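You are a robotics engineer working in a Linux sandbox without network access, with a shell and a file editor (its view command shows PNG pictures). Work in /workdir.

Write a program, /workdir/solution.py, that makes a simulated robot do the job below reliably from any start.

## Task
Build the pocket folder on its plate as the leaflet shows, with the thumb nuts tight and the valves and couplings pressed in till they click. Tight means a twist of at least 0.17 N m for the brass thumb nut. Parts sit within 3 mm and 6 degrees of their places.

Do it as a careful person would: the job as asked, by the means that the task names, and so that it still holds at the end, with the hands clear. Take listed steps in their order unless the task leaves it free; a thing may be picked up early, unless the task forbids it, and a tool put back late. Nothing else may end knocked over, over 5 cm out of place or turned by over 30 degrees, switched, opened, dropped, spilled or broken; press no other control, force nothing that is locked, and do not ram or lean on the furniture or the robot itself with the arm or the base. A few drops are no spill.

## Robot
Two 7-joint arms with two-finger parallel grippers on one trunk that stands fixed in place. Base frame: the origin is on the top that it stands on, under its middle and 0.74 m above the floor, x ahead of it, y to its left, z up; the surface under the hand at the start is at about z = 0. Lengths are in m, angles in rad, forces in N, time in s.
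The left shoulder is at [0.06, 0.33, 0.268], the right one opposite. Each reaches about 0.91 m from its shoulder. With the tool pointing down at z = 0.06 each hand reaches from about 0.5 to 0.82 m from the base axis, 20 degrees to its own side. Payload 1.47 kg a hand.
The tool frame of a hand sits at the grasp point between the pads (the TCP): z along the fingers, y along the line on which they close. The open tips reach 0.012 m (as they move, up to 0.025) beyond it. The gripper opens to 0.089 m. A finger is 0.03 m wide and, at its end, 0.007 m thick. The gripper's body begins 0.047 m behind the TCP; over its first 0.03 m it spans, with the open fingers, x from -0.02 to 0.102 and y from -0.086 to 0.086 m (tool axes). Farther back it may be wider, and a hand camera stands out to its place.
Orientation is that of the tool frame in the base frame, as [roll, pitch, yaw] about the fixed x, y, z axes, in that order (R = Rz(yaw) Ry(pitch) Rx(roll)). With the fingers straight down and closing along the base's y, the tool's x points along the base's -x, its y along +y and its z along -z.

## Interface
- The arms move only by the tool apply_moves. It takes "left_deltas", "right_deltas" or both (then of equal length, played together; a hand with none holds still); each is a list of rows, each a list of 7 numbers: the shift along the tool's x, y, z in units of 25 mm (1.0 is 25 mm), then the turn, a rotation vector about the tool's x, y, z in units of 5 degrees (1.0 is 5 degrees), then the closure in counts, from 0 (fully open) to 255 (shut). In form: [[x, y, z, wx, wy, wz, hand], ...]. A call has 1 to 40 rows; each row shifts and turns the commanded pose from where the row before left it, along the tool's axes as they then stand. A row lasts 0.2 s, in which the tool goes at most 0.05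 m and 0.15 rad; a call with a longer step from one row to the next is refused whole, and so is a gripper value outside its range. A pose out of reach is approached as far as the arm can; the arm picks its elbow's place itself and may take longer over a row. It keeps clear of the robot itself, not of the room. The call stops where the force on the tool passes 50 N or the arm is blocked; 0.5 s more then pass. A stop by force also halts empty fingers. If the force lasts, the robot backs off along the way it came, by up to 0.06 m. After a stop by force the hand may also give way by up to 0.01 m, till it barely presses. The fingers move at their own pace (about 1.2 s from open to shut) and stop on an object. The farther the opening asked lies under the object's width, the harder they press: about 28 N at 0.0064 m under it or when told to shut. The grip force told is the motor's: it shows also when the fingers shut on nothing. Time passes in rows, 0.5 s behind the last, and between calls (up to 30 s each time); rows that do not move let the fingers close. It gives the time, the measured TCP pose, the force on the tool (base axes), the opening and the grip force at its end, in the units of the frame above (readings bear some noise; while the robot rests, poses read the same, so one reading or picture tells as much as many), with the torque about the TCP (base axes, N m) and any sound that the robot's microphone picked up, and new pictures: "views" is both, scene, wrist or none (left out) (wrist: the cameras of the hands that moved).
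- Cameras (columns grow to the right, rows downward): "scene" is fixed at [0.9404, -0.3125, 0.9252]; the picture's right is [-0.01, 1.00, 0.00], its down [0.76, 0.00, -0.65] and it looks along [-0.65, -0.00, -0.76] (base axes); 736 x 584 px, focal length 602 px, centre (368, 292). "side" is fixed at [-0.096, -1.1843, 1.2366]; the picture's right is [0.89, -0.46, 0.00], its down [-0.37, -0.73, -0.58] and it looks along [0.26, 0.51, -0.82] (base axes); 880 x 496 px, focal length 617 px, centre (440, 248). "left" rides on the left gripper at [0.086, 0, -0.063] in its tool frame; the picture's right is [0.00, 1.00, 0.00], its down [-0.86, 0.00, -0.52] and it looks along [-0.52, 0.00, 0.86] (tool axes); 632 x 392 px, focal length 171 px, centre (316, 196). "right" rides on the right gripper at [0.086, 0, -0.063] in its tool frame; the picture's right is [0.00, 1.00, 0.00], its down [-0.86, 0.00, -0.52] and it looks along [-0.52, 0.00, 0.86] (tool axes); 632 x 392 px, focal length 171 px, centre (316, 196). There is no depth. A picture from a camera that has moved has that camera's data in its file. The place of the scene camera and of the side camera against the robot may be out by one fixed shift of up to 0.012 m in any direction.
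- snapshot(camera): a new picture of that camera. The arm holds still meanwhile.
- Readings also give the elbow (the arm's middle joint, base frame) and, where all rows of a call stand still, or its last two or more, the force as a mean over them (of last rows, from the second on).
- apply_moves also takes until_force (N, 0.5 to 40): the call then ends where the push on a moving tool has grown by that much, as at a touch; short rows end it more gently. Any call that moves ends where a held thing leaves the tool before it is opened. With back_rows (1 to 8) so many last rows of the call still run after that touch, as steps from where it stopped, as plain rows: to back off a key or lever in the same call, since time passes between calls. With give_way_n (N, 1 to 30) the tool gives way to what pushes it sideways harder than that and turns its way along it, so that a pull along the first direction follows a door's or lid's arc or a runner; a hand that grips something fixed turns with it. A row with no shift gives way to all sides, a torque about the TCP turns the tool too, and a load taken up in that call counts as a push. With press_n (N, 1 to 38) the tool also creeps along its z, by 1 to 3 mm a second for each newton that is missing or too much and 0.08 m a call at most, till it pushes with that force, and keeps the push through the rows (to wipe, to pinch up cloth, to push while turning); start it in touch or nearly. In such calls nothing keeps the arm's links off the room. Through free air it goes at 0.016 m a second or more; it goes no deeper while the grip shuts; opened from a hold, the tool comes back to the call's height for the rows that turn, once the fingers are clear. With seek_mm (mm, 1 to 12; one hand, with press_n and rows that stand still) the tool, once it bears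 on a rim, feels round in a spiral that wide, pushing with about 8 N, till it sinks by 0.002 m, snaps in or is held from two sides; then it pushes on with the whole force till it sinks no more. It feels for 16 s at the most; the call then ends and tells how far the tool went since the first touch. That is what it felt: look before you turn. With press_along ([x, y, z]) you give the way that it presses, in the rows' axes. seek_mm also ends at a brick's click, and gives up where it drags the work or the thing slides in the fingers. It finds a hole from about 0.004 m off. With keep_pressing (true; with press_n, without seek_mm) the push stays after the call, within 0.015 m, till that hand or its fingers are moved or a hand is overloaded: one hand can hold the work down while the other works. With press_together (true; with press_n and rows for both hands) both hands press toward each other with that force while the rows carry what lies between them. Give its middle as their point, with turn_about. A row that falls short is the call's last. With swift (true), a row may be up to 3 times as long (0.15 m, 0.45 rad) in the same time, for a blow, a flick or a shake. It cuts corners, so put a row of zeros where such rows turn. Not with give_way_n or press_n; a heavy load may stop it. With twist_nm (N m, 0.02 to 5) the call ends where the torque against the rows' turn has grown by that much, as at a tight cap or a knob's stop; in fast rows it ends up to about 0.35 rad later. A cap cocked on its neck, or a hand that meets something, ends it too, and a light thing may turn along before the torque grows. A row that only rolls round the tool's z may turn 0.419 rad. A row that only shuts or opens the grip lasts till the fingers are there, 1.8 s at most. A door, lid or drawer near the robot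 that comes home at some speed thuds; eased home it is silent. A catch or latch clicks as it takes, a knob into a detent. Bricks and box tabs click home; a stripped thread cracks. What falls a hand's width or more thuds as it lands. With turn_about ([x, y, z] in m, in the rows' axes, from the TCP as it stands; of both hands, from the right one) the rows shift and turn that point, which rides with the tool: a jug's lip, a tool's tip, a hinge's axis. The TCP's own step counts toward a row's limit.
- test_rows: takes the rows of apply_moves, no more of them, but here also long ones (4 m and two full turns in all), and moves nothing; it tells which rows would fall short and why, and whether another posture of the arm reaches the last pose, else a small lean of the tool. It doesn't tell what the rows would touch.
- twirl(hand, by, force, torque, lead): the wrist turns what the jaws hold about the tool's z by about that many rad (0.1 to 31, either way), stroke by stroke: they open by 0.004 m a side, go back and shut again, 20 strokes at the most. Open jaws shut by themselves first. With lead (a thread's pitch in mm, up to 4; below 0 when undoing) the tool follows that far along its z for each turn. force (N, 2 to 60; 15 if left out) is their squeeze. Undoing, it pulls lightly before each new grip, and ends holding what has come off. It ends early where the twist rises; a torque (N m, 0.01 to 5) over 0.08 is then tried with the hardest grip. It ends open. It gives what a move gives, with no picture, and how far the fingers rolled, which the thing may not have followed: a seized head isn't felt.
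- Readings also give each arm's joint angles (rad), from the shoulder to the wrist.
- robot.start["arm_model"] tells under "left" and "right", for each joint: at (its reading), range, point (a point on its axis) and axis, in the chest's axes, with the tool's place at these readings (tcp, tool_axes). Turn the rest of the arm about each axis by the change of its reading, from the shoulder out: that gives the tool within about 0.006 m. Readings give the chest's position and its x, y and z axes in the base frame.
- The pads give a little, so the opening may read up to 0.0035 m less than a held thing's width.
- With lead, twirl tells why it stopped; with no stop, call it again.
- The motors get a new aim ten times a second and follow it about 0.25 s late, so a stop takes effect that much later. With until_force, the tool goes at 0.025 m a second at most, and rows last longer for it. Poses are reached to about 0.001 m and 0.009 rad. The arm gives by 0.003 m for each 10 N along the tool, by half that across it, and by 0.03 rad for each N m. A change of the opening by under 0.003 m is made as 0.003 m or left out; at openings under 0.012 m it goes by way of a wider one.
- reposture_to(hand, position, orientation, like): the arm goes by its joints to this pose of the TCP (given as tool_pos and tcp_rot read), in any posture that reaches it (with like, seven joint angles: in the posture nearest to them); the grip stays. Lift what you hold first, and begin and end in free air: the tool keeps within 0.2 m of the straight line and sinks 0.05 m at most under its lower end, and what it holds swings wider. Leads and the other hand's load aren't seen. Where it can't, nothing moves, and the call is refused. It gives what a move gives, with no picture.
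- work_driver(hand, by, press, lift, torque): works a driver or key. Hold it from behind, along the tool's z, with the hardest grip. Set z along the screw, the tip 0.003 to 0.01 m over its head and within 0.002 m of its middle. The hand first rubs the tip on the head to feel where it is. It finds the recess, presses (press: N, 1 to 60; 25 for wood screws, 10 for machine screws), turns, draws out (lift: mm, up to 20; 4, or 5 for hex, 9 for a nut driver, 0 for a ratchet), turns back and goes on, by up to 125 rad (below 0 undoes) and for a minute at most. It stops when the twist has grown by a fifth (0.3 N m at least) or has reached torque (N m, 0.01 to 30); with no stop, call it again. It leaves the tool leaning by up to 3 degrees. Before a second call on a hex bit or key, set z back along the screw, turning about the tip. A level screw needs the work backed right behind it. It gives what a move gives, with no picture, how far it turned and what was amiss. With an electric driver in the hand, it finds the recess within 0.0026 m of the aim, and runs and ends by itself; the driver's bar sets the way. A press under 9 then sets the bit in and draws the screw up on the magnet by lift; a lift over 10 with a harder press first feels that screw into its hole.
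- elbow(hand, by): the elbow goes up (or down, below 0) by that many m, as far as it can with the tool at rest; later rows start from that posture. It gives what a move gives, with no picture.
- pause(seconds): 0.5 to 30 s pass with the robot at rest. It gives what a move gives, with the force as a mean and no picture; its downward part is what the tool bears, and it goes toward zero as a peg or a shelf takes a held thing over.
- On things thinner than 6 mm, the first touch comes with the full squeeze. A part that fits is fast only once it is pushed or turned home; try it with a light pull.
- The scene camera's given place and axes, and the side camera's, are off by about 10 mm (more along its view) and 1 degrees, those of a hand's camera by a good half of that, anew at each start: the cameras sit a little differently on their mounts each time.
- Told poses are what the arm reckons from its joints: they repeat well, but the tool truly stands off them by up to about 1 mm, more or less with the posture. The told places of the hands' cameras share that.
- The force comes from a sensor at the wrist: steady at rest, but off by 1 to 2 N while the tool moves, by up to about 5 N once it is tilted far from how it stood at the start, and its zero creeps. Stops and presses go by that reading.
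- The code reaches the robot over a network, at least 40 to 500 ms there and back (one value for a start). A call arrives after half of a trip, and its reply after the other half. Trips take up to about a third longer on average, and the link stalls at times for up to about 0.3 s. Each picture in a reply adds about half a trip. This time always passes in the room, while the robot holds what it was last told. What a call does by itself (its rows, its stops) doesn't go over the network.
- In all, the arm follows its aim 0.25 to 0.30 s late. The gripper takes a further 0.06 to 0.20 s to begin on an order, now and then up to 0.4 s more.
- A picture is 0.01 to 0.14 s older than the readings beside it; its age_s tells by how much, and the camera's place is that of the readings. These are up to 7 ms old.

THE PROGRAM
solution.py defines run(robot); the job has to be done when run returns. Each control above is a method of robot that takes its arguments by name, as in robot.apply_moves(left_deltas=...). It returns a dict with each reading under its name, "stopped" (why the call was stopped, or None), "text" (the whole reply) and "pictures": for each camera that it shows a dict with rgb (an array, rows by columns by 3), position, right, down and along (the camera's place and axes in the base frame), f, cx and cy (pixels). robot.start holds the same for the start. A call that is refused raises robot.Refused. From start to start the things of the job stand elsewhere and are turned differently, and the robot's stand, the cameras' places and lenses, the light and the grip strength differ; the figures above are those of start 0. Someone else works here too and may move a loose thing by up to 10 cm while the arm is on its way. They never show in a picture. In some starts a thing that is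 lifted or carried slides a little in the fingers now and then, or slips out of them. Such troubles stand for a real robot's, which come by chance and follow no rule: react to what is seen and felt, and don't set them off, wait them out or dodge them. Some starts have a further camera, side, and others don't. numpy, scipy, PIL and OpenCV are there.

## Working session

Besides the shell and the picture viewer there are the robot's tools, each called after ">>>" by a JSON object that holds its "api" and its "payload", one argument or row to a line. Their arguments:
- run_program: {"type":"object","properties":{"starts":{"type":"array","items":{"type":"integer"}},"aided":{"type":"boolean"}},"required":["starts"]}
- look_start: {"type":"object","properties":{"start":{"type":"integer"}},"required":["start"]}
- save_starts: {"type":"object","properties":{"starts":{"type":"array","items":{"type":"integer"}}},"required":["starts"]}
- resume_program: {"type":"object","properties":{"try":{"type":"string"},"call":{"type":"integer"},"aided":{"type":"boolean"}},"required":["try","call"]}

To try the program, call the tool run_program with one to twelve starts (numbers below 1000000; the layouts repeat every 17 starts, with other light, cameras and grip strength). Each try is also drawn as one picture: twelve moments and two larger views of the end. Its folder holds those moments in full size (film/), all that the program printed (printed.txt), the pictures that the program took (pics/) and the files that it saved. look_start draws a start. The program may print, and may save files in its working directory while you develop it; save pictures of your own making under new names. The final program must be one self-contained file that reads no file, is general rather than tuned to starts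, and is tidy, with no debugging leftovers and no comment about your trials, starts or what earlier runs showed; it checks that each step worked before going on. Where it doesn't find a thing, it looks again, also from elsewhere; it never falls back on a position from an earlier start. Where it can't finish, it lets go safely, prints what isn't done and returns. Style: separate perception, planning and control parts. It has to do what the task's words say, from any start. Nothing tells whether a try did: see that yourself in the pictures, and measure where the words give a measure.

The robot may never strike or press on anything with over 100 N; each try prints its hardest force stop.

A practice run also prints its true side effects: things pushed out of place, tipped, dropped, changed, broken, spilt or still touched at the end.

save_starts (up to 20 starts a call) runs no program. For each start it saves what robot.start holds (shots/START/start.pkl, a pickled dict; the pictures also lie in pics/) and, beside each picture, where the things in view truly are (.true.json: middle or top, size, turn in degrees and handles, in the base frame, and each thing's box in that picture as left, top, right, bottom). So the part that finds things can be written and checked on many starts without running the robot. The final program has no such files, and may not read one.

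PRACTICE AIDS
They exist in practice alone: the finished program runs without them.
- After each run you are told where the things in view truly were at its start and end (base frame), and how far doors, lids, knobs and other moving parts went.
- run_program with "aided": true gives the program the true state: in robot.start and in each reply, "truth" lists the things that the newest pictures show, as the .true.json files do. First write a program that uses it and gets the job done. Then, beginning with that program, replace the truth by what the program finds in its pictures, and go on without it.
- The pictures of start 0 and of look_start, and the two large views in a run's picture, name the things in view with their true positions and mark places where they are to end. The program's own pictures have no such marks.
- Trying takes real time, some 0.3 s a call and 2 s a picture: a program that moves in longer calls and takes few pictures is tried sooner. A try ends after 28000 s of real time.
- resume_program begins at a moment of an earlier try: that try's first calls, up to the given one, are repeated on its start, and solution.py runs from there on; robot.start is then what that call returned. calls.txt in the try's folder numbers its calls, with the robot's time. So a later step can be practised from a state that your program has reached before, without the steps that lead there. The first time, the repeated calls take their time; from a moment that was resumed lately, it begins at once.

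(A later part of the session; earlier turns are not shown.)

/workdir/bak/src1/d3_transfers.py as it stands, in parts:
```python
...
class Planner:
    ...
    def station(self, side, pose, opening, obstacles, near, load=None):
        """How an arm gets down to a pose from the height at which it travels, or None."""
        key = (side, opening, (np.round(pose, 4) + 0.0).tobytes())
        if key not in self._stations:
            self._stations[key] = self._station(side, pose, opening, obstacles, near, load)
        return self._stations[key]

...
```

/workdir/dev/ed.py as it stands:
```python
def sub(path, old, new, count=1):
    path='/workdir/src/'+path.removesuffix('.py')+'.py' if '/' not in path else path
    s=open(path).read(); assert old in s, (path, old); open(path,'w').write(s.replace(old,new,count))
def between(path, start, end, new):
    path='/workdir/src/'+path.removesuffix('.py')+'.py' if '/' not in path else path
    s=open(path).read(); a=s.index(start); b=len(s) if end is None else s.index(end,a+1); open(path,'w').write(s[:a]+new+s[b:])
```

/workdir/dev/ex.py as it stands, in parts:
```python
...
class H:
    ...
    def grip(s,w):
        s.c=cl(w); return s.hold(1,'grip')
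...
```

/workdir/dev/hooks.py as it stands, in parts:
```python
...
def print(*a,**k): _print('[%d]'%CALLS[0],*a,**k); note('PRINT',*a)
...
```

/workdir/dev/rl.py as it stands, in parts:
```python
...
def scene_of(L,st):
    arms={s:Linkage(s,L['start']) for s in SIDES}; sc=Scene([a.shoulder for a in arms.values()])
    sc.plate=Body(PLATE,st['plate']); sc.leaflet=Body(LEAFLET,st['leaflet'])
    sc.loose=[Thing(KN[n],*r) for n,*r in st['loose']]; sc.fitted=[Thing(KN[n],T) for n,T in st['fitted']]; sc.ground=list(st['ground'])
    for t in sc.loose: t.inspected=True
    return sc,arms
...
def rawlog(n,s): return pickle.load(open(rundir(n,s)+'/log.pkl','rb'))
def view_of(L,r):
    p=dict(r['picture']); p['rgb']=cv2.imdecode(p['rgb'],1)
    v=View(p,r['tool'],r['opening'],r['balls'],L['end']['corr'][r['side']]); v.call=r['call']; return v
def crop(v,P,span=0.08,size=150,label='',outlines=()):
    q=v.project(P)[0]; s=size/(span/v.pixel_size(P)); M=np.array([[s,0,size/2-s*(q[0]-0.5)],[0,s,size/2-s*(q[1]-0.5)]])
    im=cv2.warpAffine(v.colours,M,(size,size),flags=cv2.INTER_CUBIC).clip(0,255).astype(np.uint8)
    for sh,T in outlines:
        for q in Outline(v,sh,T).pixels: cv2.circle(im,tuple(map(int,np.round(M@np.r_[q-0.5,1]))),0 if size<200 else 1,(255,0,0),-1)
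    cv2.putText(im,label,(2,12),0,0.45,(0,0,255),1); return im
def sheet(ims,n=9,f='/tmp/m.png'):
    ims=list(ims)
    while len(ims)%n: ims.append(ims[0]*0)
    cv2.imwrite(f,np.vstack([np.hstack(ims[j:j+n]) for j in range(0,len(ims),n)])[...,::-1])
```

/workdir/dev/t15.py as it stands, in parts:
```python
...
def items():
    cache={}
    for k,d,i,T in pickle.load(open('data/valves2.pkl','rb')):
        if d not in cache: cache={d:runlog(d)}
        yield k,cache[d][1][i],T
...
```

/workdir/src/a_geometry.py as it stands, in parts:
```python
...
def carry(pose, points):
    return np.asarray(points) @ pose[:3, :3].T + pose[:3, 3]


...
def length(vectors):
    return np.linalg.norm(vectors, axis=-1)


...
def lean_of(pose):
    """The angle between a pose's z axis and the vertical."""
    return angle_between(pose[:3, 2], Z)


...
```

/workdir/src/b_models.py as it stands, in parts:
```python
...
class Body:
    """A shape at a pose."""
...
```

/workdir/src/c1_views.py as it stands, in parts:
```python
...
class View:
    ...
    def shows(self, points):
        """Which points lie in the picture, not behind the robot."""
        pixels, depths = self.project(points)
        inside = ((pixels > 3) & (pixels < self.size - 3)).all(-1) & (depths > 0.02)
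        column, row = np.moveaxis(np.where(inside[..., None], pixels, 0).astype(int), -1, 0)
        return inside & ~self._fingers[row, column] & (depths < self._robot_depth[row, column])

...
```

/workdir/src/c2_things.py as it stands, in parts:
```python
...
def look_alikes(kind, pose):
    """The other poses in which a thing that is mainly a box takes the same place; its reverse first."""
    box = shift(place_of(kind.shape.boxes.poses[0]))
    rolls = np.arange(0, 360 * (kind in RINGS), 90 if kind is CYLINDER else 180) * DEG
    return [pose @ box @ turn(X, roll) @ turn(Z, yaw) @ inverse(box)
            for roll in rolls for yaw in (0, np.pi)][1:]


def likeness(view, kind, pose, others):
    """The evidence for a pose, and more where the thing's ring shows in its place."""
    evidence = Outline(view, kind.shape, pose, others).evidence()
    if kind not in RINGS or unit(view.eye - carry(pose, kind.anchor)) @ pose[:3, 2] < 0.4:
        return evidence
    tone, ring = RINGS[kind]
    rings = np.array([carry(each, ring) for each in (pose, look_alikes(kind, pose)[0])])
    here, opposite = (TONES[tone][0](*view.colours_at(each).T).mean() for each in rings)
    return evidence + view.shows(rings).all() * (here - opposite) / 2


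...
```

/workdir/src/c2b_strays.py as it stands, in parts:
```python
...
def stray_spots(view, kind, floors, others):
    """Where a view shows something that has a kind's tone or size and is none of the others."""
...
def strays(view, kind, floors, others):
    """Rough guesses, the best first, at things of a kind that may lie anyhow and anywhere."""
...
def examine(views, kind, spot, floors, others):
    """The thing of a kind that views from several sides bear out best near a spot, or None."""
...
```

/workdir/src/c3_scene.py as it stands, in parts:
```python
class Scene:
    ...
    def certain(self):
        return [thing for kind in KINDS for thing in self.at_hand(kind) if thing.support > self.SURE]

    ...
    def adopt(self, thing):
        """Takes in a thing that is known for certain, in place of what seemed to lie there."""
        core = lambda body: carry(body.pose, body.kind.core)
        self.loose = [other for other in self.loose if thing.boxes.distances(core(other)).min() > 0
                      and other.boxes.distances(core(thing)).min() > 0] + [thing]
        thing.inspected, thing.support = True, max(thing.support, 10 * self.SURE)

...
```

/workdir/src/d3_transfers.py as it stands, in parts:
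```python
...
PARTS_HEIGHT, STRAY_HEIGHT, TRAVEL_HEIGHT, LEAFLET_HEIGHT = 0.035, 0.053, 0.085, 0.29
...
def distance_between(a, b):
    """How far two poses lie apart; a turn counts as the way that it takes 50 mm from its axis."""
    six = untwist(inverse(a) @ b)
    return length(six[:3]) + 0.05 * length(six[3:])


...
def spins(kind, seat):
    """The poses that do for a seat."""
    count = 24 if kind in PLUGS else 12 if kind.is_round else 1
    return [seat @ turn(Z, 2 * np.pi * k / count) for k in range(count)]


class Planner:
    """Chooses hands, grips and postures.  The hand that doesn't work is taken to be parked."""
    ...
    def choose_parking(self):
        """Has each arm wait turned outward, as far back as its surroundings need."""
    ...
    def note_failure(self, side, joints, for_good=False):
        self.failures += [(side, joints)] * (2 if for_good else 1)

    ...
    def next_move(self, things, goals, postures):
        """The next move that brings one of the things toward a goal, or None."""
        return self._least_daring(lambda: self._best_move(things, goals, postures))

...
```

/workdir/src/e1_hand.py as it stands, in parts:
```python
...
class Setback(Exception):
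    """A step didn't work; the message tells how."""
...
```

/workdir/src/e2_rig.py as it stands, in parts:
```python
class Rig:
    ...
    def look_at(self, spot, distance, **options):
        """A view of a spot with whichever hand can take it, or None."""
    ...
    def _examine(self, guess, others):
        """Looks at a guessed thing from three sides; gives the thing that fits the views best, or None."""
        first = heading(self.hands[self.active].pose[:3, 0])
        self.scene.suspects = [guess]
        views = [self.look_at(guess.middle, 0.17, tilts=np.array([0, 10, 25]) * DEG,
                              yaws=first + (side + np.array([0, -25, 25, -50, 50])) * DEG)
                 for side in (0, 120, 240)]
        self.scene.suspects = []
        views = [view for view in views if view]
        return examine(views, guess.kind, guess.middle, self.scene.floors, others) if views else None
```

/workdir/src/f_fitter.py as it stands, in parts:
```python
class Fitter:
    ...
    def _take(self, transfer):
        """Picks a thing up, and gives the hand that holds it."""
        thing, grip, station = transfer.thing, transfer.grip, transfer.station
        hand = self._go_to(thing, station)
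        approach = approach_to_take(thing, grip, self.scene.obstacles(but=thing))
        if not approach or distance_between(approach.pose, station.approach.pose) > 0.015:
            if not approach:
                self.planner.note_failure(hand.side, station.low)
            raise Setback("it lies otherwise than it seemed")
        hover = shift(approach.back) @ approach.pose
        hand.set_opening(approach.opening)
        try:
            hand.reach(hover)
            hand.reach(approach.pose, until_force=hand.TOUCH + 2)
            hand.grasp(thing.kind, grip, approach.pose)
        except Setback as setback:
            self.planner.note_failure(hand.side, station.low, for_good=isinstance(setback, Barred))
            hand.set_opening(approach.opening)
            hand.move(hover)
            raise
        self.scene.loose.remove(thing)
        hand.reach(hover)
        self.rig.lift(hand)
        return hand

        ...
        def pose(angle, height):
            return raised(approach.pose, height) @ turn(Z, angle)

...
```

View /tmp/m.png

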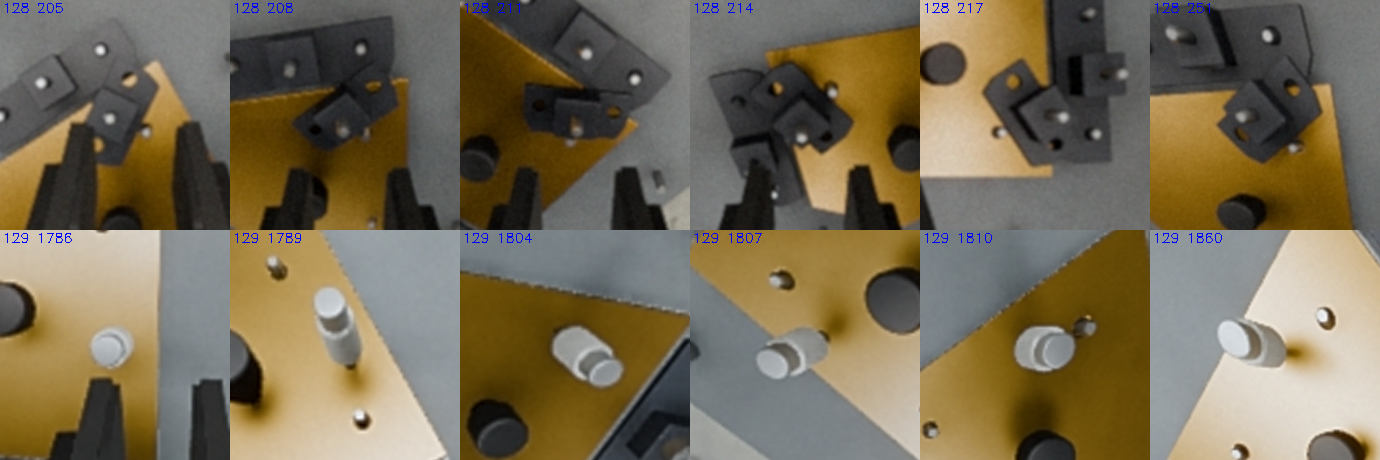

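```bash
cd /workdir; sed -n 1,330p src/d3_transfers.py
```

```text
SIDES = {"left": 1, "right": -1}
OTHER = {"left": "right", "right": "left"}
ALL_YAWS = np.arange(0, 360, 30) * DEG
TILTS = np.array([0, 15, -15, 30, -30, 45, -38, 58]) * DEG
PARTS_HEIGHT, STRAY_HEIGHT, TRAVEL_HEIGHT, LEAFLET_HEIGHT = 0.035, 0.053, 0.085, 0.29
HOVER, RELEASE, DROP = 0.045, 7 * MM, 4 * MM
MOST_LEAN, MOST_ROLL = 65 * DEG, 27 * DEG
NUT_WIDTH, NUT_GRIP = 23.5 * MM, 4 * MM

# A grip gives the tool's pose in the thing's frame.  An approach leads to the tool's pose at
# a thing or a seat, from a hover that lies one step back.  A station adds the hand, its posture
# over the hover at the height at which it travels, and its posture at the approach's end.
Grip = namedtuple("Grip", "cost tool width")
Approach = namedtuple("Approach", "cost pose back opening")
Station = namedtuple("Station", "cost approach side joints low")
Transfer = namedtuple("Transfer", "cost thing grip station goals")
Shove = namedtuple("Shove", "cost thing station way")


def by_cost(options):
    return sorted(options, key=lambda option: option[0])


def distance_between(a, b):
    """How far two poses lie apart; a turn counts as the way that it takes 50 mm from its axis."""
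    six = untwist(inverse(a) @ b)
    return length(six[:3]) + 0.05 * length(six[3:])


def pad_point(tilt, sunk, tip):
    """The middle of the level line across a pad that runs so far above its lowest corner."""
    rise = abs(np.sin(tilt))
    along = min(sunk / max(rise, 1e-9), 2 * PAD_HALF)
    back = (sunk + max(sunk - 2 * PAD_HALF * rise, 0)) / np.cos(tilt) / 2
    return np.array([np.sign(tilt) * (along / 2 - PAD_HALF), 0, tip - back])


def level_axes(across, down):
    """The tool's axes when it closes along a direction and points down as well as it can."""
    ahead = unit(np.cross(across, down))
    return frame(np.column_stack([ahead, across, np.cross(ahead, across)]))


def cuts(shape, opening, tools):
    """Whether the gripper would cut a shape at one of these poses in the shape's frame."""
    return gripper(opening).boxes.at(tools).distances(np.vstack([shape.points, shape.corners])).min() == 0


@functools.lru_cache(maxsize=None)
def usual_grips(kind):
    """The ways to take a thing that lies as usual."""
    grips = []
    for site, sign, tilt in itertools.product(kind.sites, (1, -1), TILTS):
        point, width = np.multiply(site.point, MM), site.width * MM
        level = shift(point) @ level_axes(sign * np.array(site.axis), kind.down)
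        sunk = min(site.depth * MM + PAD_HALF * abs(np.sin(tilt)), site.deepest * MM,
                   carry(kind.resting(kind.down), point)[2] - 1.5 * MM)
        for share in (0, 0.5, -0.5, 1, -1) if site.reach > 5 else (0,):
            tool = level @ shift(share * site.reach * MM * X) @ turn(Y, tilt) \
                @ shift(-pad_point(tilt, sunk, tip_reach(width)))
            if not cuts(kind.shape, width + 2 * MM, tool):
                grips.append(Grip(site.cost + 2 * abs(tilt) + 0.6 * abs(share), tool, width))
    return grips


def holds(patch, centre, tip):
    """Places for the TCP at which the pads cover part of a patch, and how poorly they hold there.

    All points are in the tool's axes.  A wide contact near the thing's centre holds best.
    """
    (x0, _, z0), (x1, _, z1) = patch.min(0), patch.max(0)
    across = np.linspace(x0 - 11.3 * MM, x1 + 11.3 * MM, 13 + 2 * int((x1 - x0) / (4 * MM)))
    places = np.array([(x, patch[0, 1], z - tip) for x in across[np.argsort(np.abs(across - across.mean()))]
                       for z in np.arange(z0 + 3 * MM, min(z1 + 10 * MM, z0 + 45 * MM), 1.5 * MM)])
    x, _, z = np.moveaxis(patch - places[:, None], 2, 0)
    covered = (np.abs(x) < PAD_HALF - 2 * MM) & (z < tip - 2 * MM) & (z > tip - 0.025)
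    places, covered = places[covered.sum(1) > 1], covered[covered.sum(1) > 1]
    shares = covered / covered.sum(1, keepdims=True)
    middles = shares @ patch
    spreads = np.sqrt((shares * length(patch - middles[:, None]) ** 2).sum(1))
    return places, (6 * MM + 0.3 * length(middles - centre)) / (spreads + MM)


def free_grips(thing, floor, down):
    """The ways to take a thing however it lies on a floor, so as to set it on the table with a direction down."""
    lying, rests = raised(thing.pose, -floor), [raised(rest, DROP) for rest in thing.kind.rests(down)]
    for handle, sign, tilt in itertools.product(thing.kind.handles, (1, -1), np.arange(-6, 9) * 7.5 * DEG):
        axes = level_axes(sign * np.array(handle.axis), thing.down) @ turn(Y, tilt)
        fitting = [rest for rest in rests if is_workable(rest @ axes)]
        if abs(thing.down @ handle.axis) > (0.2 if thing.kind.is_round else 0.72) or not fitting:
            continue
        width = handle.width * MM
        patch = np.unique(list(itertools.product(*np.linspace(handle.low, handle.high, 13).T)), axis=0) * MM
        places, costs = holds(carry(inverse(axes), patch), carry(inverse(axes), thing.kind.centre),
                              tip_reach(width))

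        def is_clear(pose):
            lowest = gripper(width).boxes.at(pose @ axes).floors().min()
            return lowest + places @ (pose @ axes)[2, :3] > 1.5 * MM

        costs[~(is_clear(lying) & np.any([is_clear(rest) for rest in fitting], 0))] = np.inf
        for _ in range(8):
            if costs.min(initial=np.inf) < 6:
                best = costs.argmin()
                tool = axes @ shift(places[best])
                blocked = cuts(thing.shape, width + 2 * MM, tool)
                if not blocked:
                    yield Grip(costs[best] + abs(tilt) + 3 * (width > 0.05), tool, width)
                costs[length(places - places[best]) < (3 if blocked else 5.5 if thing.kind in PLUGS else 7) * MM] = np.inf


def is_workable(tool):
    """Whether the tool points down enough, with its fingers side by side."""
    return -tool[2, 2] > np.cos(MOST_LEAN) and abs(tool[2, 1]) < np.sin(MOST_ROLL)


def leanings(thing):
    """Directions part of the way from a thing's usual underside to its present one.

    A thing that is let go with one of them down drops the rest of the way.
    """
    axis = unit(untwist(turn_onto(thing.kind.down, thing.down))[3:])
    return [carry(turn(axis, angle * DEG), thing.kind.down) for angle in (25, 45, 60)]


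def way_stations(thing):
    """The directions that may be down next as a thing is turned to lie as usual, the best first.

    With each goes whether it is only worth taking if the last step can follow from there.
    """
    leaning = [(down, False) for down in leanings(thing)]
    stations = [(thing.kind.down, False)]
    if thing.lean > 60 * DEG:
        stations += leaning[:1] + [(end, True) for end in thing.kind.ends]
    if thing.lean > 100 * DEG:
        stations += leaning[1:]
    return stations + [(thing.down, False)] * int(thing.lean > 30 * DEG)


def elbow_room(pose, back, opening, obstacles):
    """What is left of the gripper's margins, 4 mm at most, on its way from a hover to a pose."""
    boxes = gripper(opening).boxes
    margins = np.where(np.arange(len(boxes.poses)) < FINGER_BOXES, 0.7 * MM, 4 * MM)
    if (boxes.at(pose).floors() < margins).any():
        return -np.inf
    room = 4 * MM
    for shares in ([0], [0.15, 0.35, 0.65, 1]):
        if room > -MM:
            gaps = boxes.at([shift(share * back) @ pose for share in shares]).gaps(obstacles, 8 * MM)
            room = min(room, (gaps.reshape(len(shares), -1) - margins).min())
    return room


def tightness(room):
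    return 0.25 * (4 - room / MM)


def approach_to_take(thing, grip, obstacles):
    """The way in for the open fingers, along them or from straight above, or None."""
    pose = thing.pose @ grip.tool
    backs = [-0.06 * pose[:3, 2]] * bool(pose[2, 2] > -0.98) + [HOVER * Z]
    for spare, back in itertools.product((12 * MM, 7 * MM, 5 * MM), backs):
        room = min(elbow_room(pose, back, grip.width + spare, obstacles), spare / 2 - 2 * MM)
        steps = np.array([shift(share * back) for share in (0.15, 0.3, 0.6, 1)])
        if room > 0 and not cuts(thing.shape, grip.width + spare, inverse(thing.pose) @ steps @ pose):
            apart = obstacles.gaps(thing.boxes, MM) > (-np.inf if back[:2].any() else 0.5 * MM)
            if thing.boxes.at(steps).gaps(obstacles[apart], MM).min() > 0:
                return Approach(tightness(room), pose, back, grip.width + spare)
    return None


def approaches_to_push(thing, way, floor, obstacles):
    """The ways down behind a thing from which the shut fingertips can push it along."""
    ahead, tips = unit(way), (floor + 2 * MM, carry(thing.pose, thing.kind.centre)[2] - MM)
    stances = [(turning, aside * MM) for turning in (90, -90, 0, 180)
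               for aside in (0, 6, -6, 12, -12, 16, -16)[:7 if turning % 180 else 3]]
    for (turning, aside), tip in itertools.product(stances, tips):
        place = carry(thing.pose, thing.kind.centre) * (1, 1, 0) + aside * np.cross(Z, ahead)
        pose = raised(shift(place), tip + tip_reach(0)) @ pointing(heading(way) + turning * DEG)
        while cuts(thing.shape, 0, inverse(thing.pose) @ pose):
            pose = shift(-2 * MM * ahead) @ pose
        pose = shift(-2 * MM * ahead) @ pose
        room = min(elbow_room(shift(share * way) @ pose, HOVER * Z, 0, obstacles) for share in (0, 0.5, 1))
        if room > 0:
            yield Approach(tightness(room) + 100 * (abs(aside) + tip - tips[0]) + (turning % 180 == 0),
                           pose, HOVER * Z, 0.0)


def approaches_to_leave(kind, grip, goals, obstacles, least=0.0):
    """The ways down to those of the goals at which the fingers can open."""
    found = []
    for pose in filter(is_workable, np.array(goals) @ grip.tool):
        back = max(HOVER, kind.entry + 0.012) * Z
        room = elbow_room(pose, back, grip.width + RELEASE, obstacles)
        if room > least:
            found.append(Approach(np.pi - lean_of(pose) + tightness(room), pose, back, grip.width + RELEASE))
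    return by_cost(found)[:26]


def spins(kind, seat):
    """The poses that do for a seat."""
    count = 24 if kind in PLUGS else 12 if kind.is_round else 1
    return [seat @ turn(Z, 2 * np.pi * k / count) for k in range(count)]


class Planner:
    """Chooses hands, grips and postures.  The hand that doesn't work is taken to be parked."""

    AWKWARD = 8.5

    def __init__(self, scene, arms, parked):
        self.scene, self.arms, self.parked = scene, arms, parked
        self.failures, self.dead_ends, self.floor = [], [], LEAFLET_HEIGHT
        self._stations, self._daring = {}, 0.0

    def choose_parking(self):
        """Has each arm wait turned outward, as far back as its surroundings need."""
        for side, arm in self.arms.items():
            space = self.space(side, FULL_OPENING, self.scene.obstacles())
            for yaw in SIDES[side] * np.array([90, 115, 140]) * DEG:
                pose = planar(*arm.shoulder[:2], yaw) @ shift((0.37, 0, 0.38)) @ pointing(0)
                if space.tool_room(pose)[0] >= space.LIMIT:
                    break
            postures = arm.solve(pose)
            self.parked[side] = postures[strain(postures).argmin()]

    def space(self, side, opening, obstacles, load=None, other_joints=None, daring=0.0):
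        other = OTHER[side]
        joints = self.parked[other] if other_joints is None else other_joints
        return Workspace(self.arms[side], arm_balls(self.arms[other], joints), obstacles, self.floor,
                         opening, load, daring)

    def _least_daring(self, attempt):
        """The first thing that an attempt finds as it may come closer and closer to the robot itself."""
        for self._daring in (0.0, 7 * MM, 16 * MM):
            self._stations.clear()
            found = attempt()
            if found:
                break
        return found

    def nearer_side(self, point):
        return min(SIDES, key=lambda side: length(point[:2] - self.arms[side].shoulder[:2]))

    def lookouts(self, side, opening, mount, spot, distance, near, yaws, tilts, overhead):
        """Postures in which the hand's camera faces a spot or is right over it, the best first."""
        space = self.space(side, opening, self.scene.obstacles())
        found = []
        for (rank, tilt), yaw in itertools.product(enumerate(tilts), yaws):
            camera = pointing(yaw, tilt) @ mount
            eye = spot + distance * (Z if overhead else -camera[:3, 2])
            pose = shift(eye - place_of(camera)) @ pointing(yaw, tilt)
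            if len(found) < 12 and space.tool_room(pose)[0] > 0.02:
                found += [(cost + 0.6 * min(rank, 1) + self._doubt(side, joints), joints)
                          for cost, joints in itertools.islice(space.postures(pose, near), 1)]
        return [joints for _, joints in by_cost(found)]

    def _station(self, side, approach, load, obstacles, near):
        """How an arm gets down along an approach from the height at which it travels, or None."""
        key = side, approach.opening, (np.round([*approach.pose.flat, *approach.back], 4) + 0).tobytes()
        if key not in self._stations:
            space = self.space(side, approach.opening, obstacles, load, daring=self._daring)
            self._stations[key] = self._way_down(side, space, approach, near)
        return self._stations[key]

    def _way_down(self, side, space, approach, near):
        hover = shift(approach.back) @ approach.pose
        top = space.load.at(approach.pose).tops().max() if space.load else 0
        rise = max(max(TRAVEL_HEIGHT, top) - space.tool.at(hover).floors().min(), 0) * Z
        ways = [[shift(share * (rise + retreat * self.away_from_other(side, hover))) @ hover
                 for share in (0, 0.33, 0.67, 1)] for retreat in (0, 0.03, 0.06)]
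        ways = [way for way in ways
                if space.tool.at(way).gaps(space.obstacles, space.LIMIT).min() > 2 * MM]
        lows = space.postures(approach.pose, near, space.SHY_AT_WORK)
        way_in = [shift(share * approach.back) @ approach.pose for share in (0.25, 0.5, 0.75)]
        found = []
        for cost, low in itertools.islice(lows, 4 if ways else 0):
            for way in ways:
                postures = space.arm.follow(low, way_in + way)
                if postures is None or space.arm_room(postures, space.SHY_AT_WORK).min() < 0:
                    continue
                room = space.arm_room(postures[-1])[0]
                doubt = self._doubt(side, low) + self._doubt(side, postures[-1])
                if room > 0 and doubt < np.inf:
                    total = cost + approach.cost + cramp(room) + cramp(space.tool_room(way[-1])[0])
                    found.append(Station(total + doubt, approach, side, postures[-1], low))
                    if not doubt:
                        return by_cost(found)[0]
                    break
        return by_cost(found)[0] if found else None

    def note_failure(self, side, joints, for_good=False):
        self.failures += [(side, joints)] * (2 if for_good else 1)

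    def _doubt(self, side, joints):
        """What it costs that a hand has failed near this pose; too many failures rule it out."""
        pose = self.arms[side].tool(joints)[0]
        near = [(where, tried) for where, tried in self.failures
                if distance_between(self.arms[where].tool(tried)[0], pose) < 0.025]
        own = [tried for where, tried in near if where == side]
        same = sum(joint_distance(tried, joints) < 0.3 for tried in own)
        return 3 * len(near) + same if same < 2 and len(own) < 4 else np.inf

    def away_from_other(self, side, pose):
        return unit((place_of(pose) - self.arms[OTHER[side]].shoulder) * (1, 1, 0))

    def _stations_for(self, side, approaches, load, obstacles, near):
        return by_cost(filter(None, (self._station(side, approach, load, obstacles, near)
                                     for approach in approaches)))

    def placings(self, side, held, width, goals, near):
        """The stations at which a held thing, given in the tool's frame, comes to one of the goals."""
        obstacles = self.scene.obstacles()
        ends = approaches_to_leave(held.kind, Grip(0, inverse(held.pose), width), goals, obstacles)
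        return self._least_daring(lambda: self._stations_for(side, ends, held.boxes, obstacles, near))

    def transfer(self, options, goals, postures, enough=8, original=None):
        """The best way to bring a thing to one of the goals, or None.

        The options are things with their grips; an imagined thing takes the place of its original.
        """
        self._stations.clear()
        around = {thing: self.scene.obstacles(but=original or thing) for thing in options}
        found = []
        for _, grip, thing in by_cost((grip.cost, grip, thing)
                                      for thing, grips in options.items() for grip in grips):
            if len(found) >= enough or any(plan.cost < grip.cost + 1 for plan in found):
                break
```

```bash
cd /workdir; cat > /tmp/e.py <<'E'
exec(open('/workdir/dev/ed.py').read())
sub('f_fitter','''        if not approach or distance_between(approach.pose, station.approach.pose) > 0.015:
            if not approach:
                self.planner.note_failure(hand.side, station.low)
            raise Setback("it lies otherwise than it seemed")
''','''        pose = thing.pose @ grip.tool
        if distance_between(pose, station.approach.pose) > (15 if approach else 2.5) * MM:
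            if not approach:
                self.planner.note_failure(hand.side, station.low)
            raise Setback("it lies otherwise than it seemed")
        approach = approach or station.approach._replace(pose=pose)
''')
sub('c2b_strays','''    found = []
    for spot, down in itertools.product(stray_spots(view, kind, floors, others), kind.likely_faces):
''','''    found, faces = [], kind.faces if kind.is_round else kind.likely_faces
    for spot, down in itertools.product(stray_spots(view, kind, floors, others), faces):
''')
E
python /tmp/e.py; cat > dev/t64.py <<'E'
exec(open('/workdir/dev/rl.py').read())
L=rawlog(44,129); spot=np.array([0.347,0.087,0.035]); n=0; V=[]
for r in L['views']:
    if r['call']<1784: continue
    v=view_of(L,r); sc,arms=scene_of(L,r['state'])
    if r['call'] in (1804,1807,1810): V.append(v)
    if '_examine' in r['tag']: continue
    G=strays(v,VALVE,sc.floors,sc.fixtures+sc.certain())
    print(r['call'],v.shows(spot[None])[0],*['%s%.2f%s'%('*' if length(g.middle-spot)<0.014 else '',g.evidence,'u' if abs(g.down[2])>0.8 else '') for g in G]); n+=1
    if n>7: break
t=examine(V,VALVE,spot,sc.floors,sc.fixtures); print(t.evidence,t.middle,t.down,t.floor)
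sc.adopt(t); pl=Planner(sc,arms,dict(r['joints'])); pl.choose_parking(); pl.floor=PARTS_HEIGHT
c=[t for t in sc.fitted if t.kind is CYLINDER][3]; goals=spins(VALVE,c.pose@VALVE_SEAT)
m=pl.next_move([t],goals,r['joints']); print(m and (type(m).__name__,m.cost,m.grip.width,getattr(m,'goals',0) is goals,np.degrees(lean_of(m.station.approach.pose))))
E
OMP_NUM_THREADS=1 python dev/t64.py; sed -n 330,490p src/d3_transfers.py
```

```text
1786 True 0.35u 0.24u 0.21u
1789 True 0.44 0.44 0.42u 0.31u 0.29 0.23u
1792 True 0.40u 0.38 0.33 0.32u 0.26u 0.22 0.21u
1796 False 0.44 0.39 0.35 0.34 0.33u
1800 False 0.43
1825 False 0.40 0.35 0.33 0.26 0.23u 0.23u 0.21
1828 False 0.56u 0.41 0.41u 0.37 0.36 0.29u 0.26u 0.25 0.25 0.23 0.23 0.22u
1833 True 0.41 0.27 0.26 0.25 0.24
0.7817044898579466 [0.3466 0.0875 0.0339] [ 0.0006 -0.     -1.    ] 0.016350125316196923
('Transfer', np.float64(4.970086528107015), 0.014, False, np.float64(149.99998573239793))
                break
            obstacles, load = around[thing], thing.shape.boxes.at(inverse(grip.tool))
            start = approach_to_take(thing, grip, obstacles)
            ends = start and approaches_to_leave(thing.kind, grip, goals, obstacles)
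            for side, near in postures.items() if ends else ():
                take = self._station(side, start, load, obstacles, near)
                leave = take and self._stations_for(side, ends, load, obstacles, take.joints)
                if leave:
                    found.append(Transfer(grip.cost + take.cost + leave[0].cost, thing, grip, take, goals))
        return by_cost(found)[0] if found else None

    def overheads(self, thing, height, opening, postures):
        """The stations at which the fingertips, pointing down, stand so high over a fitted thing's origin."""
        obstacles = self.scene.obstacles(but=thing)
        tool = raised(shift(place_of(thing.pose)), height + tip_reach(opening))
        approaches = [Approach(0, tool @ pointing(yaw), HOVER * Z, opening) for yaw in ALL_YAWS]
        return self._least_daring(lambda: by_cost(
            station for side, near in postures.items()
            for station in self._stations_for(side, approaches, None, obstacles, near)))

    def turnings(self, nut, postures):
        """The stations from which a nut can be turned, each with how far the hand may roll either way."""
        obstacles, opening = self.scene.obstacles(but=nut), NUT_WIDTH + 10 * MM
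        found = []
        for station in self.overheads(nut, NUT_GRIP, opening, postures):
            space = self.space(station.side, opening, obstacles)
            rolls = np.arange(1, 7) * 0.2
            joints = station.low + np.outer(np.r_[rolls, -rolls], np.eye(7)[6])
            gaps = space.tool.at(space.arm.tool(joints)).gaps(obstacles, space.LIMIT)
            free = (space.arm_room(joints) > 3 * MM) & (np.abs(joints[:, 6]) < 2.8) \
                & (gaps.reshape(len(joints), -1)[:, :FINGER_BOXES].min(1) > MM) \
                & (gaps.reshape(len(joints), -1)[:, FINGER_BOXES:].min(1) > 8 * MM)
            roll = 0.2 * np.cumprod(free.reshape(2, -1).all(0)).sum()
            found += [(station.cost + 1.5 / roll, station, roll)] if roll else []
        return [option[1:] for option in by_cost(found)]

    def resting_places(self, kind, down, but=None, count=5):
        """For each of the best free spots on the table, the frames there in which a thing may rest."""
        points, room = self.scene.free_spots(but)
        reach = np.min([np.abs(length(points[:, :2] - arm.shoulder[:2]) - 0.4)
                        for arm in self.arms.values()], 0)
        score = np.minimum(room - kind.shape.radius, 0.1) - 0.25 * reach \
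            - 0.05 * length(points - place_of(self.scene.plate.pose))
        boxes, obstacles = kind.shape.boxes.at(kind.resting(down)), self.scene.obstacles(but)
        for index in np.argsort(-score)[:150]:
            places = [planar(*points[index, :2], yaw) for yaw in ALL_YAWS]
            places = [place for place in places if count and score[index] > -np.inf
                      and boxes.at(place).gaps(obstacles, 0.02).min() > 0.01]
            if places:
                score[length(points - points[index]) < 0.1] = -np.inf
                count -= 1
                yield places

    def _relay(self, thing, grips, down, onward, postures, worth=np.inf, drop=0.0):
        """A transfer that lays a thing where the onward way costs less than worth, or None.

        The thing may be let go so far above the table.
        """
        kind, obstacles = thing.kind, self.scene.obstacles(but=thing)
        options = {thing: [grip for grip in grips if approach_to_take(thing, grip, obstacles)]}

        def to(places, enough):
            goals = [place @ rest for place in places for rest in kind.rests(down)]
            plan = self.transfer(options, [raised(goal, drop) for goal in goals], postures, enough)
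            return plan and plan._replace(goals=goals)

        for places in self.resting_places(kind, down, but=thing) if options[thing] else ():
            if to(places, 1):
                ranked = by_cost((onward(Thing(kind, place @ kind.resting(down))), place) for place in places)
                ranked = [place for cost, place in ranked if cost < worth]
                for count in (2, len(ranked)) if ranked else ():
                    plan = to(ranked[:count], 4)
                    if plan and plan.cost < worth:
                        return plan
        return None

    def _cost(self, laid, original, grips, goals, postures):
        plan = self.transfer({laid: grips}, goals, postures, 2, original)
        return plan.cost if plan else np.inf

    def _onward(self, things, goals, postures):
        """For things that lie about as usual the straight transfer, or else a relay."""
        straight = self.transfer({thing: usual_grips(thing.kind) for thing in things}, goals, postures)
        if straight and straight.cost < self.AWKWARD:
            return straight
        self.dead_ends += [thing.pose for thing in things]
        for thing in things:
            grips = usual_grips(thing.kind)

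            def onward(laid):
                if min(distance_between(laid.pose, pose) for pose in self.dead_ends) < 0.012:
                    return np.inf
                return self._cost(laid, thing, grips, goals, postures)

            plan = self._relay(thing, grips, thing.kind.down, onward, postures,
                               straight.cost - 1.5 if straight else np.inf)
            if plan:
                return plan
        return straight

    def _righting(self, thing, postures):
        """A transfer that lays a thing in the open, as it usually lies or on the way to that."""
        kind, floor = thing.kind, floor_at(self.scene.floors, thing.middle)
        usual = [raised(rest, DROP) for rest in kind.rests(kind.down)]
        for down, goes_on in way_stations(thing):
            further = list(free_grips(Thing(kind, kind.resting(down)), 0, kind.down)) if goes_on else []

            def onward(laid):
                goals = [planar(*laid.middle[:2], yaw) @ rest for rest in usual for yaw in ALL_YAWS]
                return self._cost(laid, thing, further, goals, postures) if goes_on else 0

            plan = self._relay(thing, free_grips(thing, floor, down), down, onward, postures, drop=DROP)
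            if plan:
                return plan
        return None

    def _shove(self, thing, postures):
        """A push that brings a thing out of a tight place to where it can be gripped, or None."""
        kind, obstacles, ways = thing.kind, self.scene.obstacles(but=thing), []
        floor = floor_at(self.scene.floors, thing.middle)
        grips = [grip for down, _ in way_stations(thing) for grip in free_grips(thing, floor, down)]
        grips = grips[::len(grips) // 16 + 1]

        def freedom(way):
            moved = Thing(kind, shift(way) @ thing.pose)
            return np.mean([bool(approach_to_take(moved, grip, obstacles)) for grip in grips] or 0)

        least, now = min(thing.boxes.at(shift(2 * MM * Z)).gaps(obstacles, MM).min(), 0) - MM, freedom(0 * Z)
        for (x, y), distance in itertools.product(circle(1, corners=24), (0.02, 0.035, 0.05)):
            way = distance * np.array([x, y, 0])
            swept = thing.boxes.at([shift(share * way + 2 * MM * Z) for share in np.linspace(0.2, 1, 5)])
            if swept.gaps(obstacles, MM).min() > least and freedom(way) > now:
                ways.append((20 * distance - 4 * freedom(way), way))
        self._stations.clear()
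        for cost, way in by_cost(ways):
            approaches = by_cost(approaches_to_push(thing, way, floor, obstacles))
            for station in by_cost(station for side, near in postures.items() for station in self._stations_for(
                    side, approaches[:6], None, self.scene.obstacles(), near)):
                if self.arms[station.side].follow(station.low, [shift(way) @ station.approach.pose]) is not None:
                    return Shove(cost + station.cost, thing, station, way)
        return None

    def next_move(self, things, goals, postures):
        """The next move that brings one of the things toward a goal, or None."""
        return self._least_daring(lambda: self._best_move(things, goals, postures))

    def _best_move(self, things, goals, postures):
        """What lies amiss comes first; a thing is only shoved where it can't be taken."""
        groups = [[thing] for thing in things if not thing.lies_as_usual]
        for group in groups + [[thing for thing in things if thing.lies_as_usual]]:
            move = self._onward([thing for thing in group if thing.lean < 30 * DEG], goals, postures)
            for remedy, thing in itertools.product((self._righting, self._shove), group):
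                move = move or remedy(thing, postures)
            if move:
                return move
        return None
```

```bash
cd /workdir; cat > /tmp/e.py <<'E'
exec(open('/workdir/dev/ed.py').read())
sub('c2b_strays','''    found, faces = [], kind.faces if kind.is_round else kind.likely_faces
    for spot, down in itertools.product(stray_spots(view, kind, floors, others), faces):
''','''    found = []
    for spot, down in itertools.product(stray_spots(view, kind, floors, others), kind.likely_faces):
''')
E
python /tmp/e.py; OMP_NUM_THREADS=1 timeout 570 python dev/t59.py "o['kind'] in ('cylinder','manifold') and (i%3==0 or o['kind']=='manifold') and o['e1']>0.5" | cut -c1-100
```

```text
3 044_start127 302 cylinder was 1.00 ev 1.00 [-0. -0. -1.] floor -0.4
57 044_start129 341 cylinder was 0.93 ev 0.93 [-0.  0. -1.] floor 16.8
78 044_start131 385 cylinder was 0.93 ev 0.93 [-0.01 -0.   -1.  ] floor 13.4
81 044_start131 525 cylinder was 0.77 ev 0.77 [-1.  0. -0.] floor -0.3
84 044_start131 571 cylinder was 0.78 ev 0.78 [-1.  0.  0.] floor -0.4
87 044_start131 617 cylinder was 0.77 ev 0.77 [-1. -0. -0.] floor -0.3
90 044_start131 660 cylinder was 0.76 ev 0.76 [-1.    0.   -0.01] floor -0.6
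93 044_start132 358 cylinder was 0.79 ev 0.79 [0.01 1.   0.01] floor 16.7
105 044_start132 1351 manifold was 0.67 ev 0.67 [ 0.  -0.6  0.8] floor 17.1
106 044_start132 1378 manifold was 0.68 ev 0.68 [ 1. -0.  0.] floor -0.1
108 044_start133 263 cylinder was 0.76 ev 0.76 [0. 1. 0.] floor 16.4
111 044_start133 415 cylinder was 0.89 ev 0.90 [-0.03  1.   -0.05] floor -3.0
114 044_start133 502 cylinder was 0.81 ev 0.81 [-1.   -0.01  0.03] floor -2.6
117 044_start133 552 cylinder was 0.75 ev 0.75 [-1.  0. -0.] floor -0.8
120 044_start133 596 cylinder was 0.82 ev 0.82 [-1. -0. -0.] floor -0.4
123 044_start134 244 cylinder was 0.71 ev 0.71 [ 0.01  1.   -0.01] floor 17.2
129 044_start134 1277 manifold was 0.69 ev 0.69 [ 0.01 -0.01  1.  ] floor 17.5
130 044_start134 1309 manifold was 0.69 ev 0.69 [1. 0. 0.] floor -0.0
135 044_start135 474 cylinder was 0.80 ev 0.80 [-0.01  0.03  1.  ] floor 14.2
138 044_start135 536 cylinder was 0.86 ev 0.86 [-1.    0.05  0.01] floor -2.7
141 044_start135 605 cylinder was 0.79 ev 0.79 [-0.  0.  1.] floor -0.9
144 044_start135 678 cylinder was 0.78 ev 0.79 [-1.   -0.01  0.05] floor -2.1
150 044_start136 405 cylinder was 0.83 ev 0.83 [-1.  0. -0.] floor -0.1
153 044_start136 460 cylinder was 0.91 ev 0.91 [-1.  0.  0.] floor -0.2
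156 044_start136 507 cylinder was 0.84 ev 0.89 [-1.  0.  0.] floor -0.2
159 044_start136 560 cylinder was 0.77 ev 0.77 [-1.   -0.01 -0.  ] floor -0.2
162 044_start136 608 cylinder was 0.71 ev 0.71 [-1.    0.    0.01] floor -1.7
```

View /tmp/m.png

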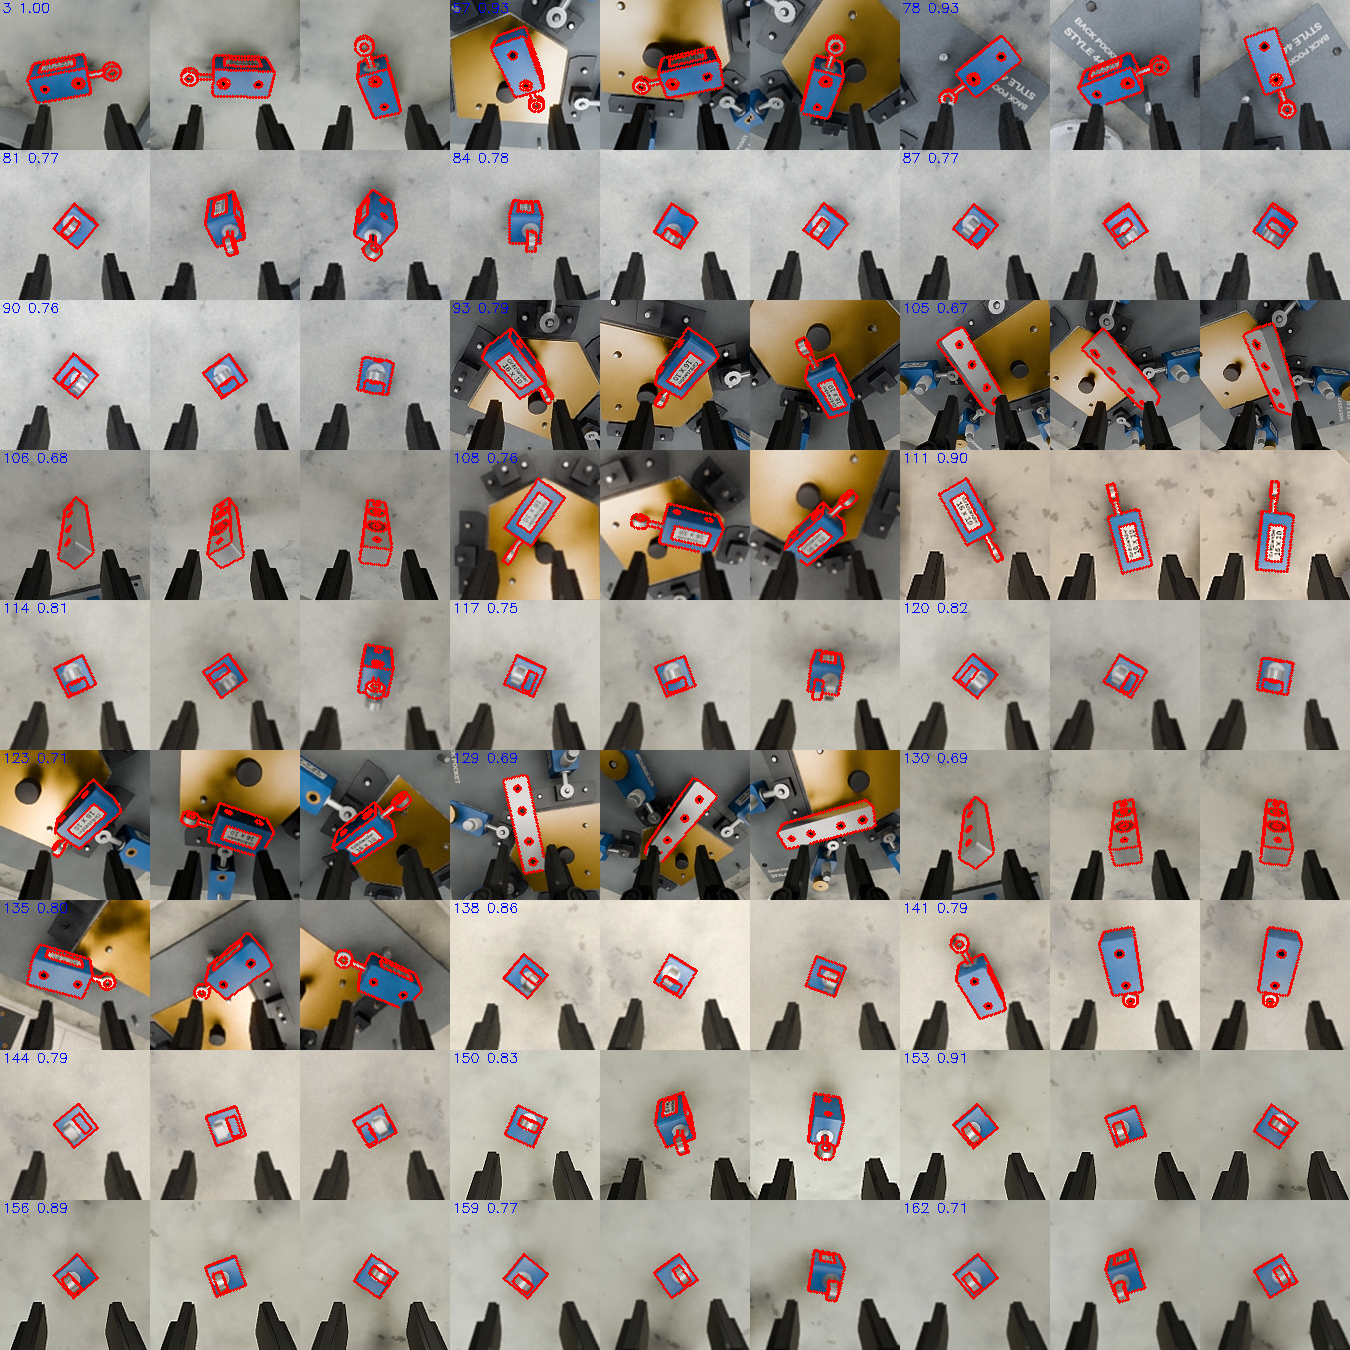

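```bash
cd /workdir; cat > /tmp/e.py <<'E'
exec(open('/workdir/dev/ed.py').read())
sub('e2_rig','''        views = [self.look_at(guess.middle, 0.17, tilts=np.array([0, 10, 25]) * DEG,
''','''        views = [self.look_at(guess.middle, max(0.17, 0.11 + guess.top), tilts=np.array([0, 10, 25]) * DEG,
''')
E
python /tmp/e.py; cat > dev/t65.py <<'E'
# standing cylinders in confirm views
exec(open('/workdir/dev/rl.py').read())
ims=[]
for n,s,calls in ((44,131,(529,544,558,604)),(44,133,(506,523,539,601)),(44,135,(506,523,575,650,666,712)),(44,136,(413,449,463,515)),(42,125,(357,)),(40,107,(352,)),(42,122,(562,))):
    L=rawlog(n,s)
    for r in L['views']:
        if r['call'] not in calls: continue
        v=view_of(L,r); sc,_=scene_of(L,r['state']); t=[t for t in sc.loose if t.kind is CYLINDER and abs(t.down[0])>0.9]
        if not t: continue
        t=t[0]; P=[fit([v],t.shape,p) for p in [t.pose]+look_alikes(t.kind,t.pose) if Body(t.shape,p).floor>-6*MM]
        m=np.array([likeness(v,CYLINDER,p,()) for p in P]); o=np.sort(m)[::-1]
        ims.append(crop(v,carry(P[m.argmax()],t.shape.middle),0.11,190,'%d %.2f %.2f'%(r['call'],o[0],o[1]),[(t.shape,P[m.argmax()])]))
sheet(ims,7)
E
OMP_NUM_THREADS=1 python dev/t65.py
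```

```text
(no output)
```

View /tmp/m.png

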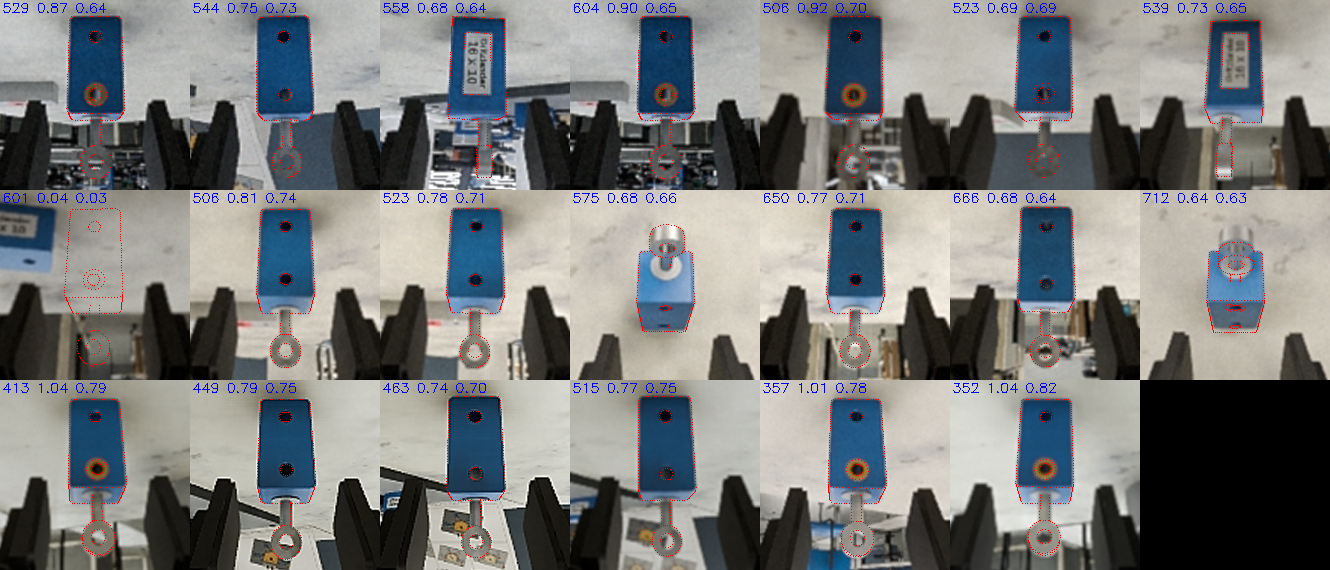

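```bash
cd /workdir; cat > /tmp/e.py <<'E'
exec(open('/workdir/dev/ed.py').read())
sub('c2_things','''    """The evidence for a pose, and more where the thing's ring shows in its place."""''','''    """The evidence for a pose; more where the thing's ring shows in its place, less where it doesn't."""''')
sub('c2_things','(here - opposite) / 2','(here - opposite - 0.14) / 2')
E
python /tmp/e.py; OMP_NUM_THREADS=1 timeout 570 python dev/t61.py '04[0124]*' > /tmp/o.txt; python - <<'E'
import re,numpy as np
A={}
for l in open('/tmp/o.txt'):
    w=l.split()
    for x in w[1:]:
        m=re.match(r'([a-z*]+)(\d+):(.*)',x); A.setdefault(m[1],[]).append((float(m[3]),w[0][1:3]+'_'+w[0][9:]+':'+m[2]))
for k,v in A.items():
    v.sort(); print(k,len(v),np.median([a for a,_ in v]),*['%s %.2f'%(b,a) for a,b in v if a<0.03][:40 if '*' not in k else 14])
E
```

```text
gc 172 0.16 44_135:350 -0.60 44_135:595 -0.35 42_122:540 -0.32 42_122:480 -0.29 44_133:346 -0.13 40_104:238 -0.10 41_114:376 -0.07 41_111:425 -0.04 44_129:386 -0.02 41_112:318 0.01
vc 135 0.03 42_123:351 -0.41 40_103:300 -0.10 40_103:257 -0.06 44_129:406 -0.06 41_111:439 -0.05 41_118:341 -0.05 42_126:257 -0.03 40_107:268 -0.02 41_112:335 -0.02 41_114:287 -0.02 42_123:382 -0.02 42_125:239 -0.02 44_130:424 -0.02 40_102:251 -0.01 40_106:300 -0.01 40_109:258 -0.01 41_113:271 -0.01 41_115:274 -0.01 41_116:468 -0.01 41_117:264 -0.01 44_127:367 -0.01 44_130:452 -0.01 44_133:336 -0.01 44_135:344 -0.01 44_135:441 -0.01 40_104:277 0.00 40_109:284 0.00 41_112:303 0.00 41_113:249 -0.00 41_116:421 0.00 41_116:492 -0.00 42_119:344 0.00 42_124:239 -0.00 42_125:290 -0.00 42_125:401 0.00 42_126:306 0.00 44_136:272 0.00 44_136:350 -0.00 40_106:326 0.01 40_108:227 0.01
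gm 34 0.225 42_125:1906 -0.15
vm 28 0.44 42_125:1919 -0.18
gc* 65 -0.31 42_120:231 -0.79 44_136:413 -0.72 44_136:428 -0.71 44_133:506 -0.64 44_133:555 -0.62 44_131:590 -0.61 44_131:604 -0.59 44_131:529 -0.58 44_131:574 -0.58 44_131:664 -0.43 44_131:636 -0.39 44_135:506 -0.39 44_136:532 -0.38 44_136:547 -0.38
gm* 6 0.125 42_120:1159 -0.00 44_134:1282 0.01 44_132:1355 0.02
```

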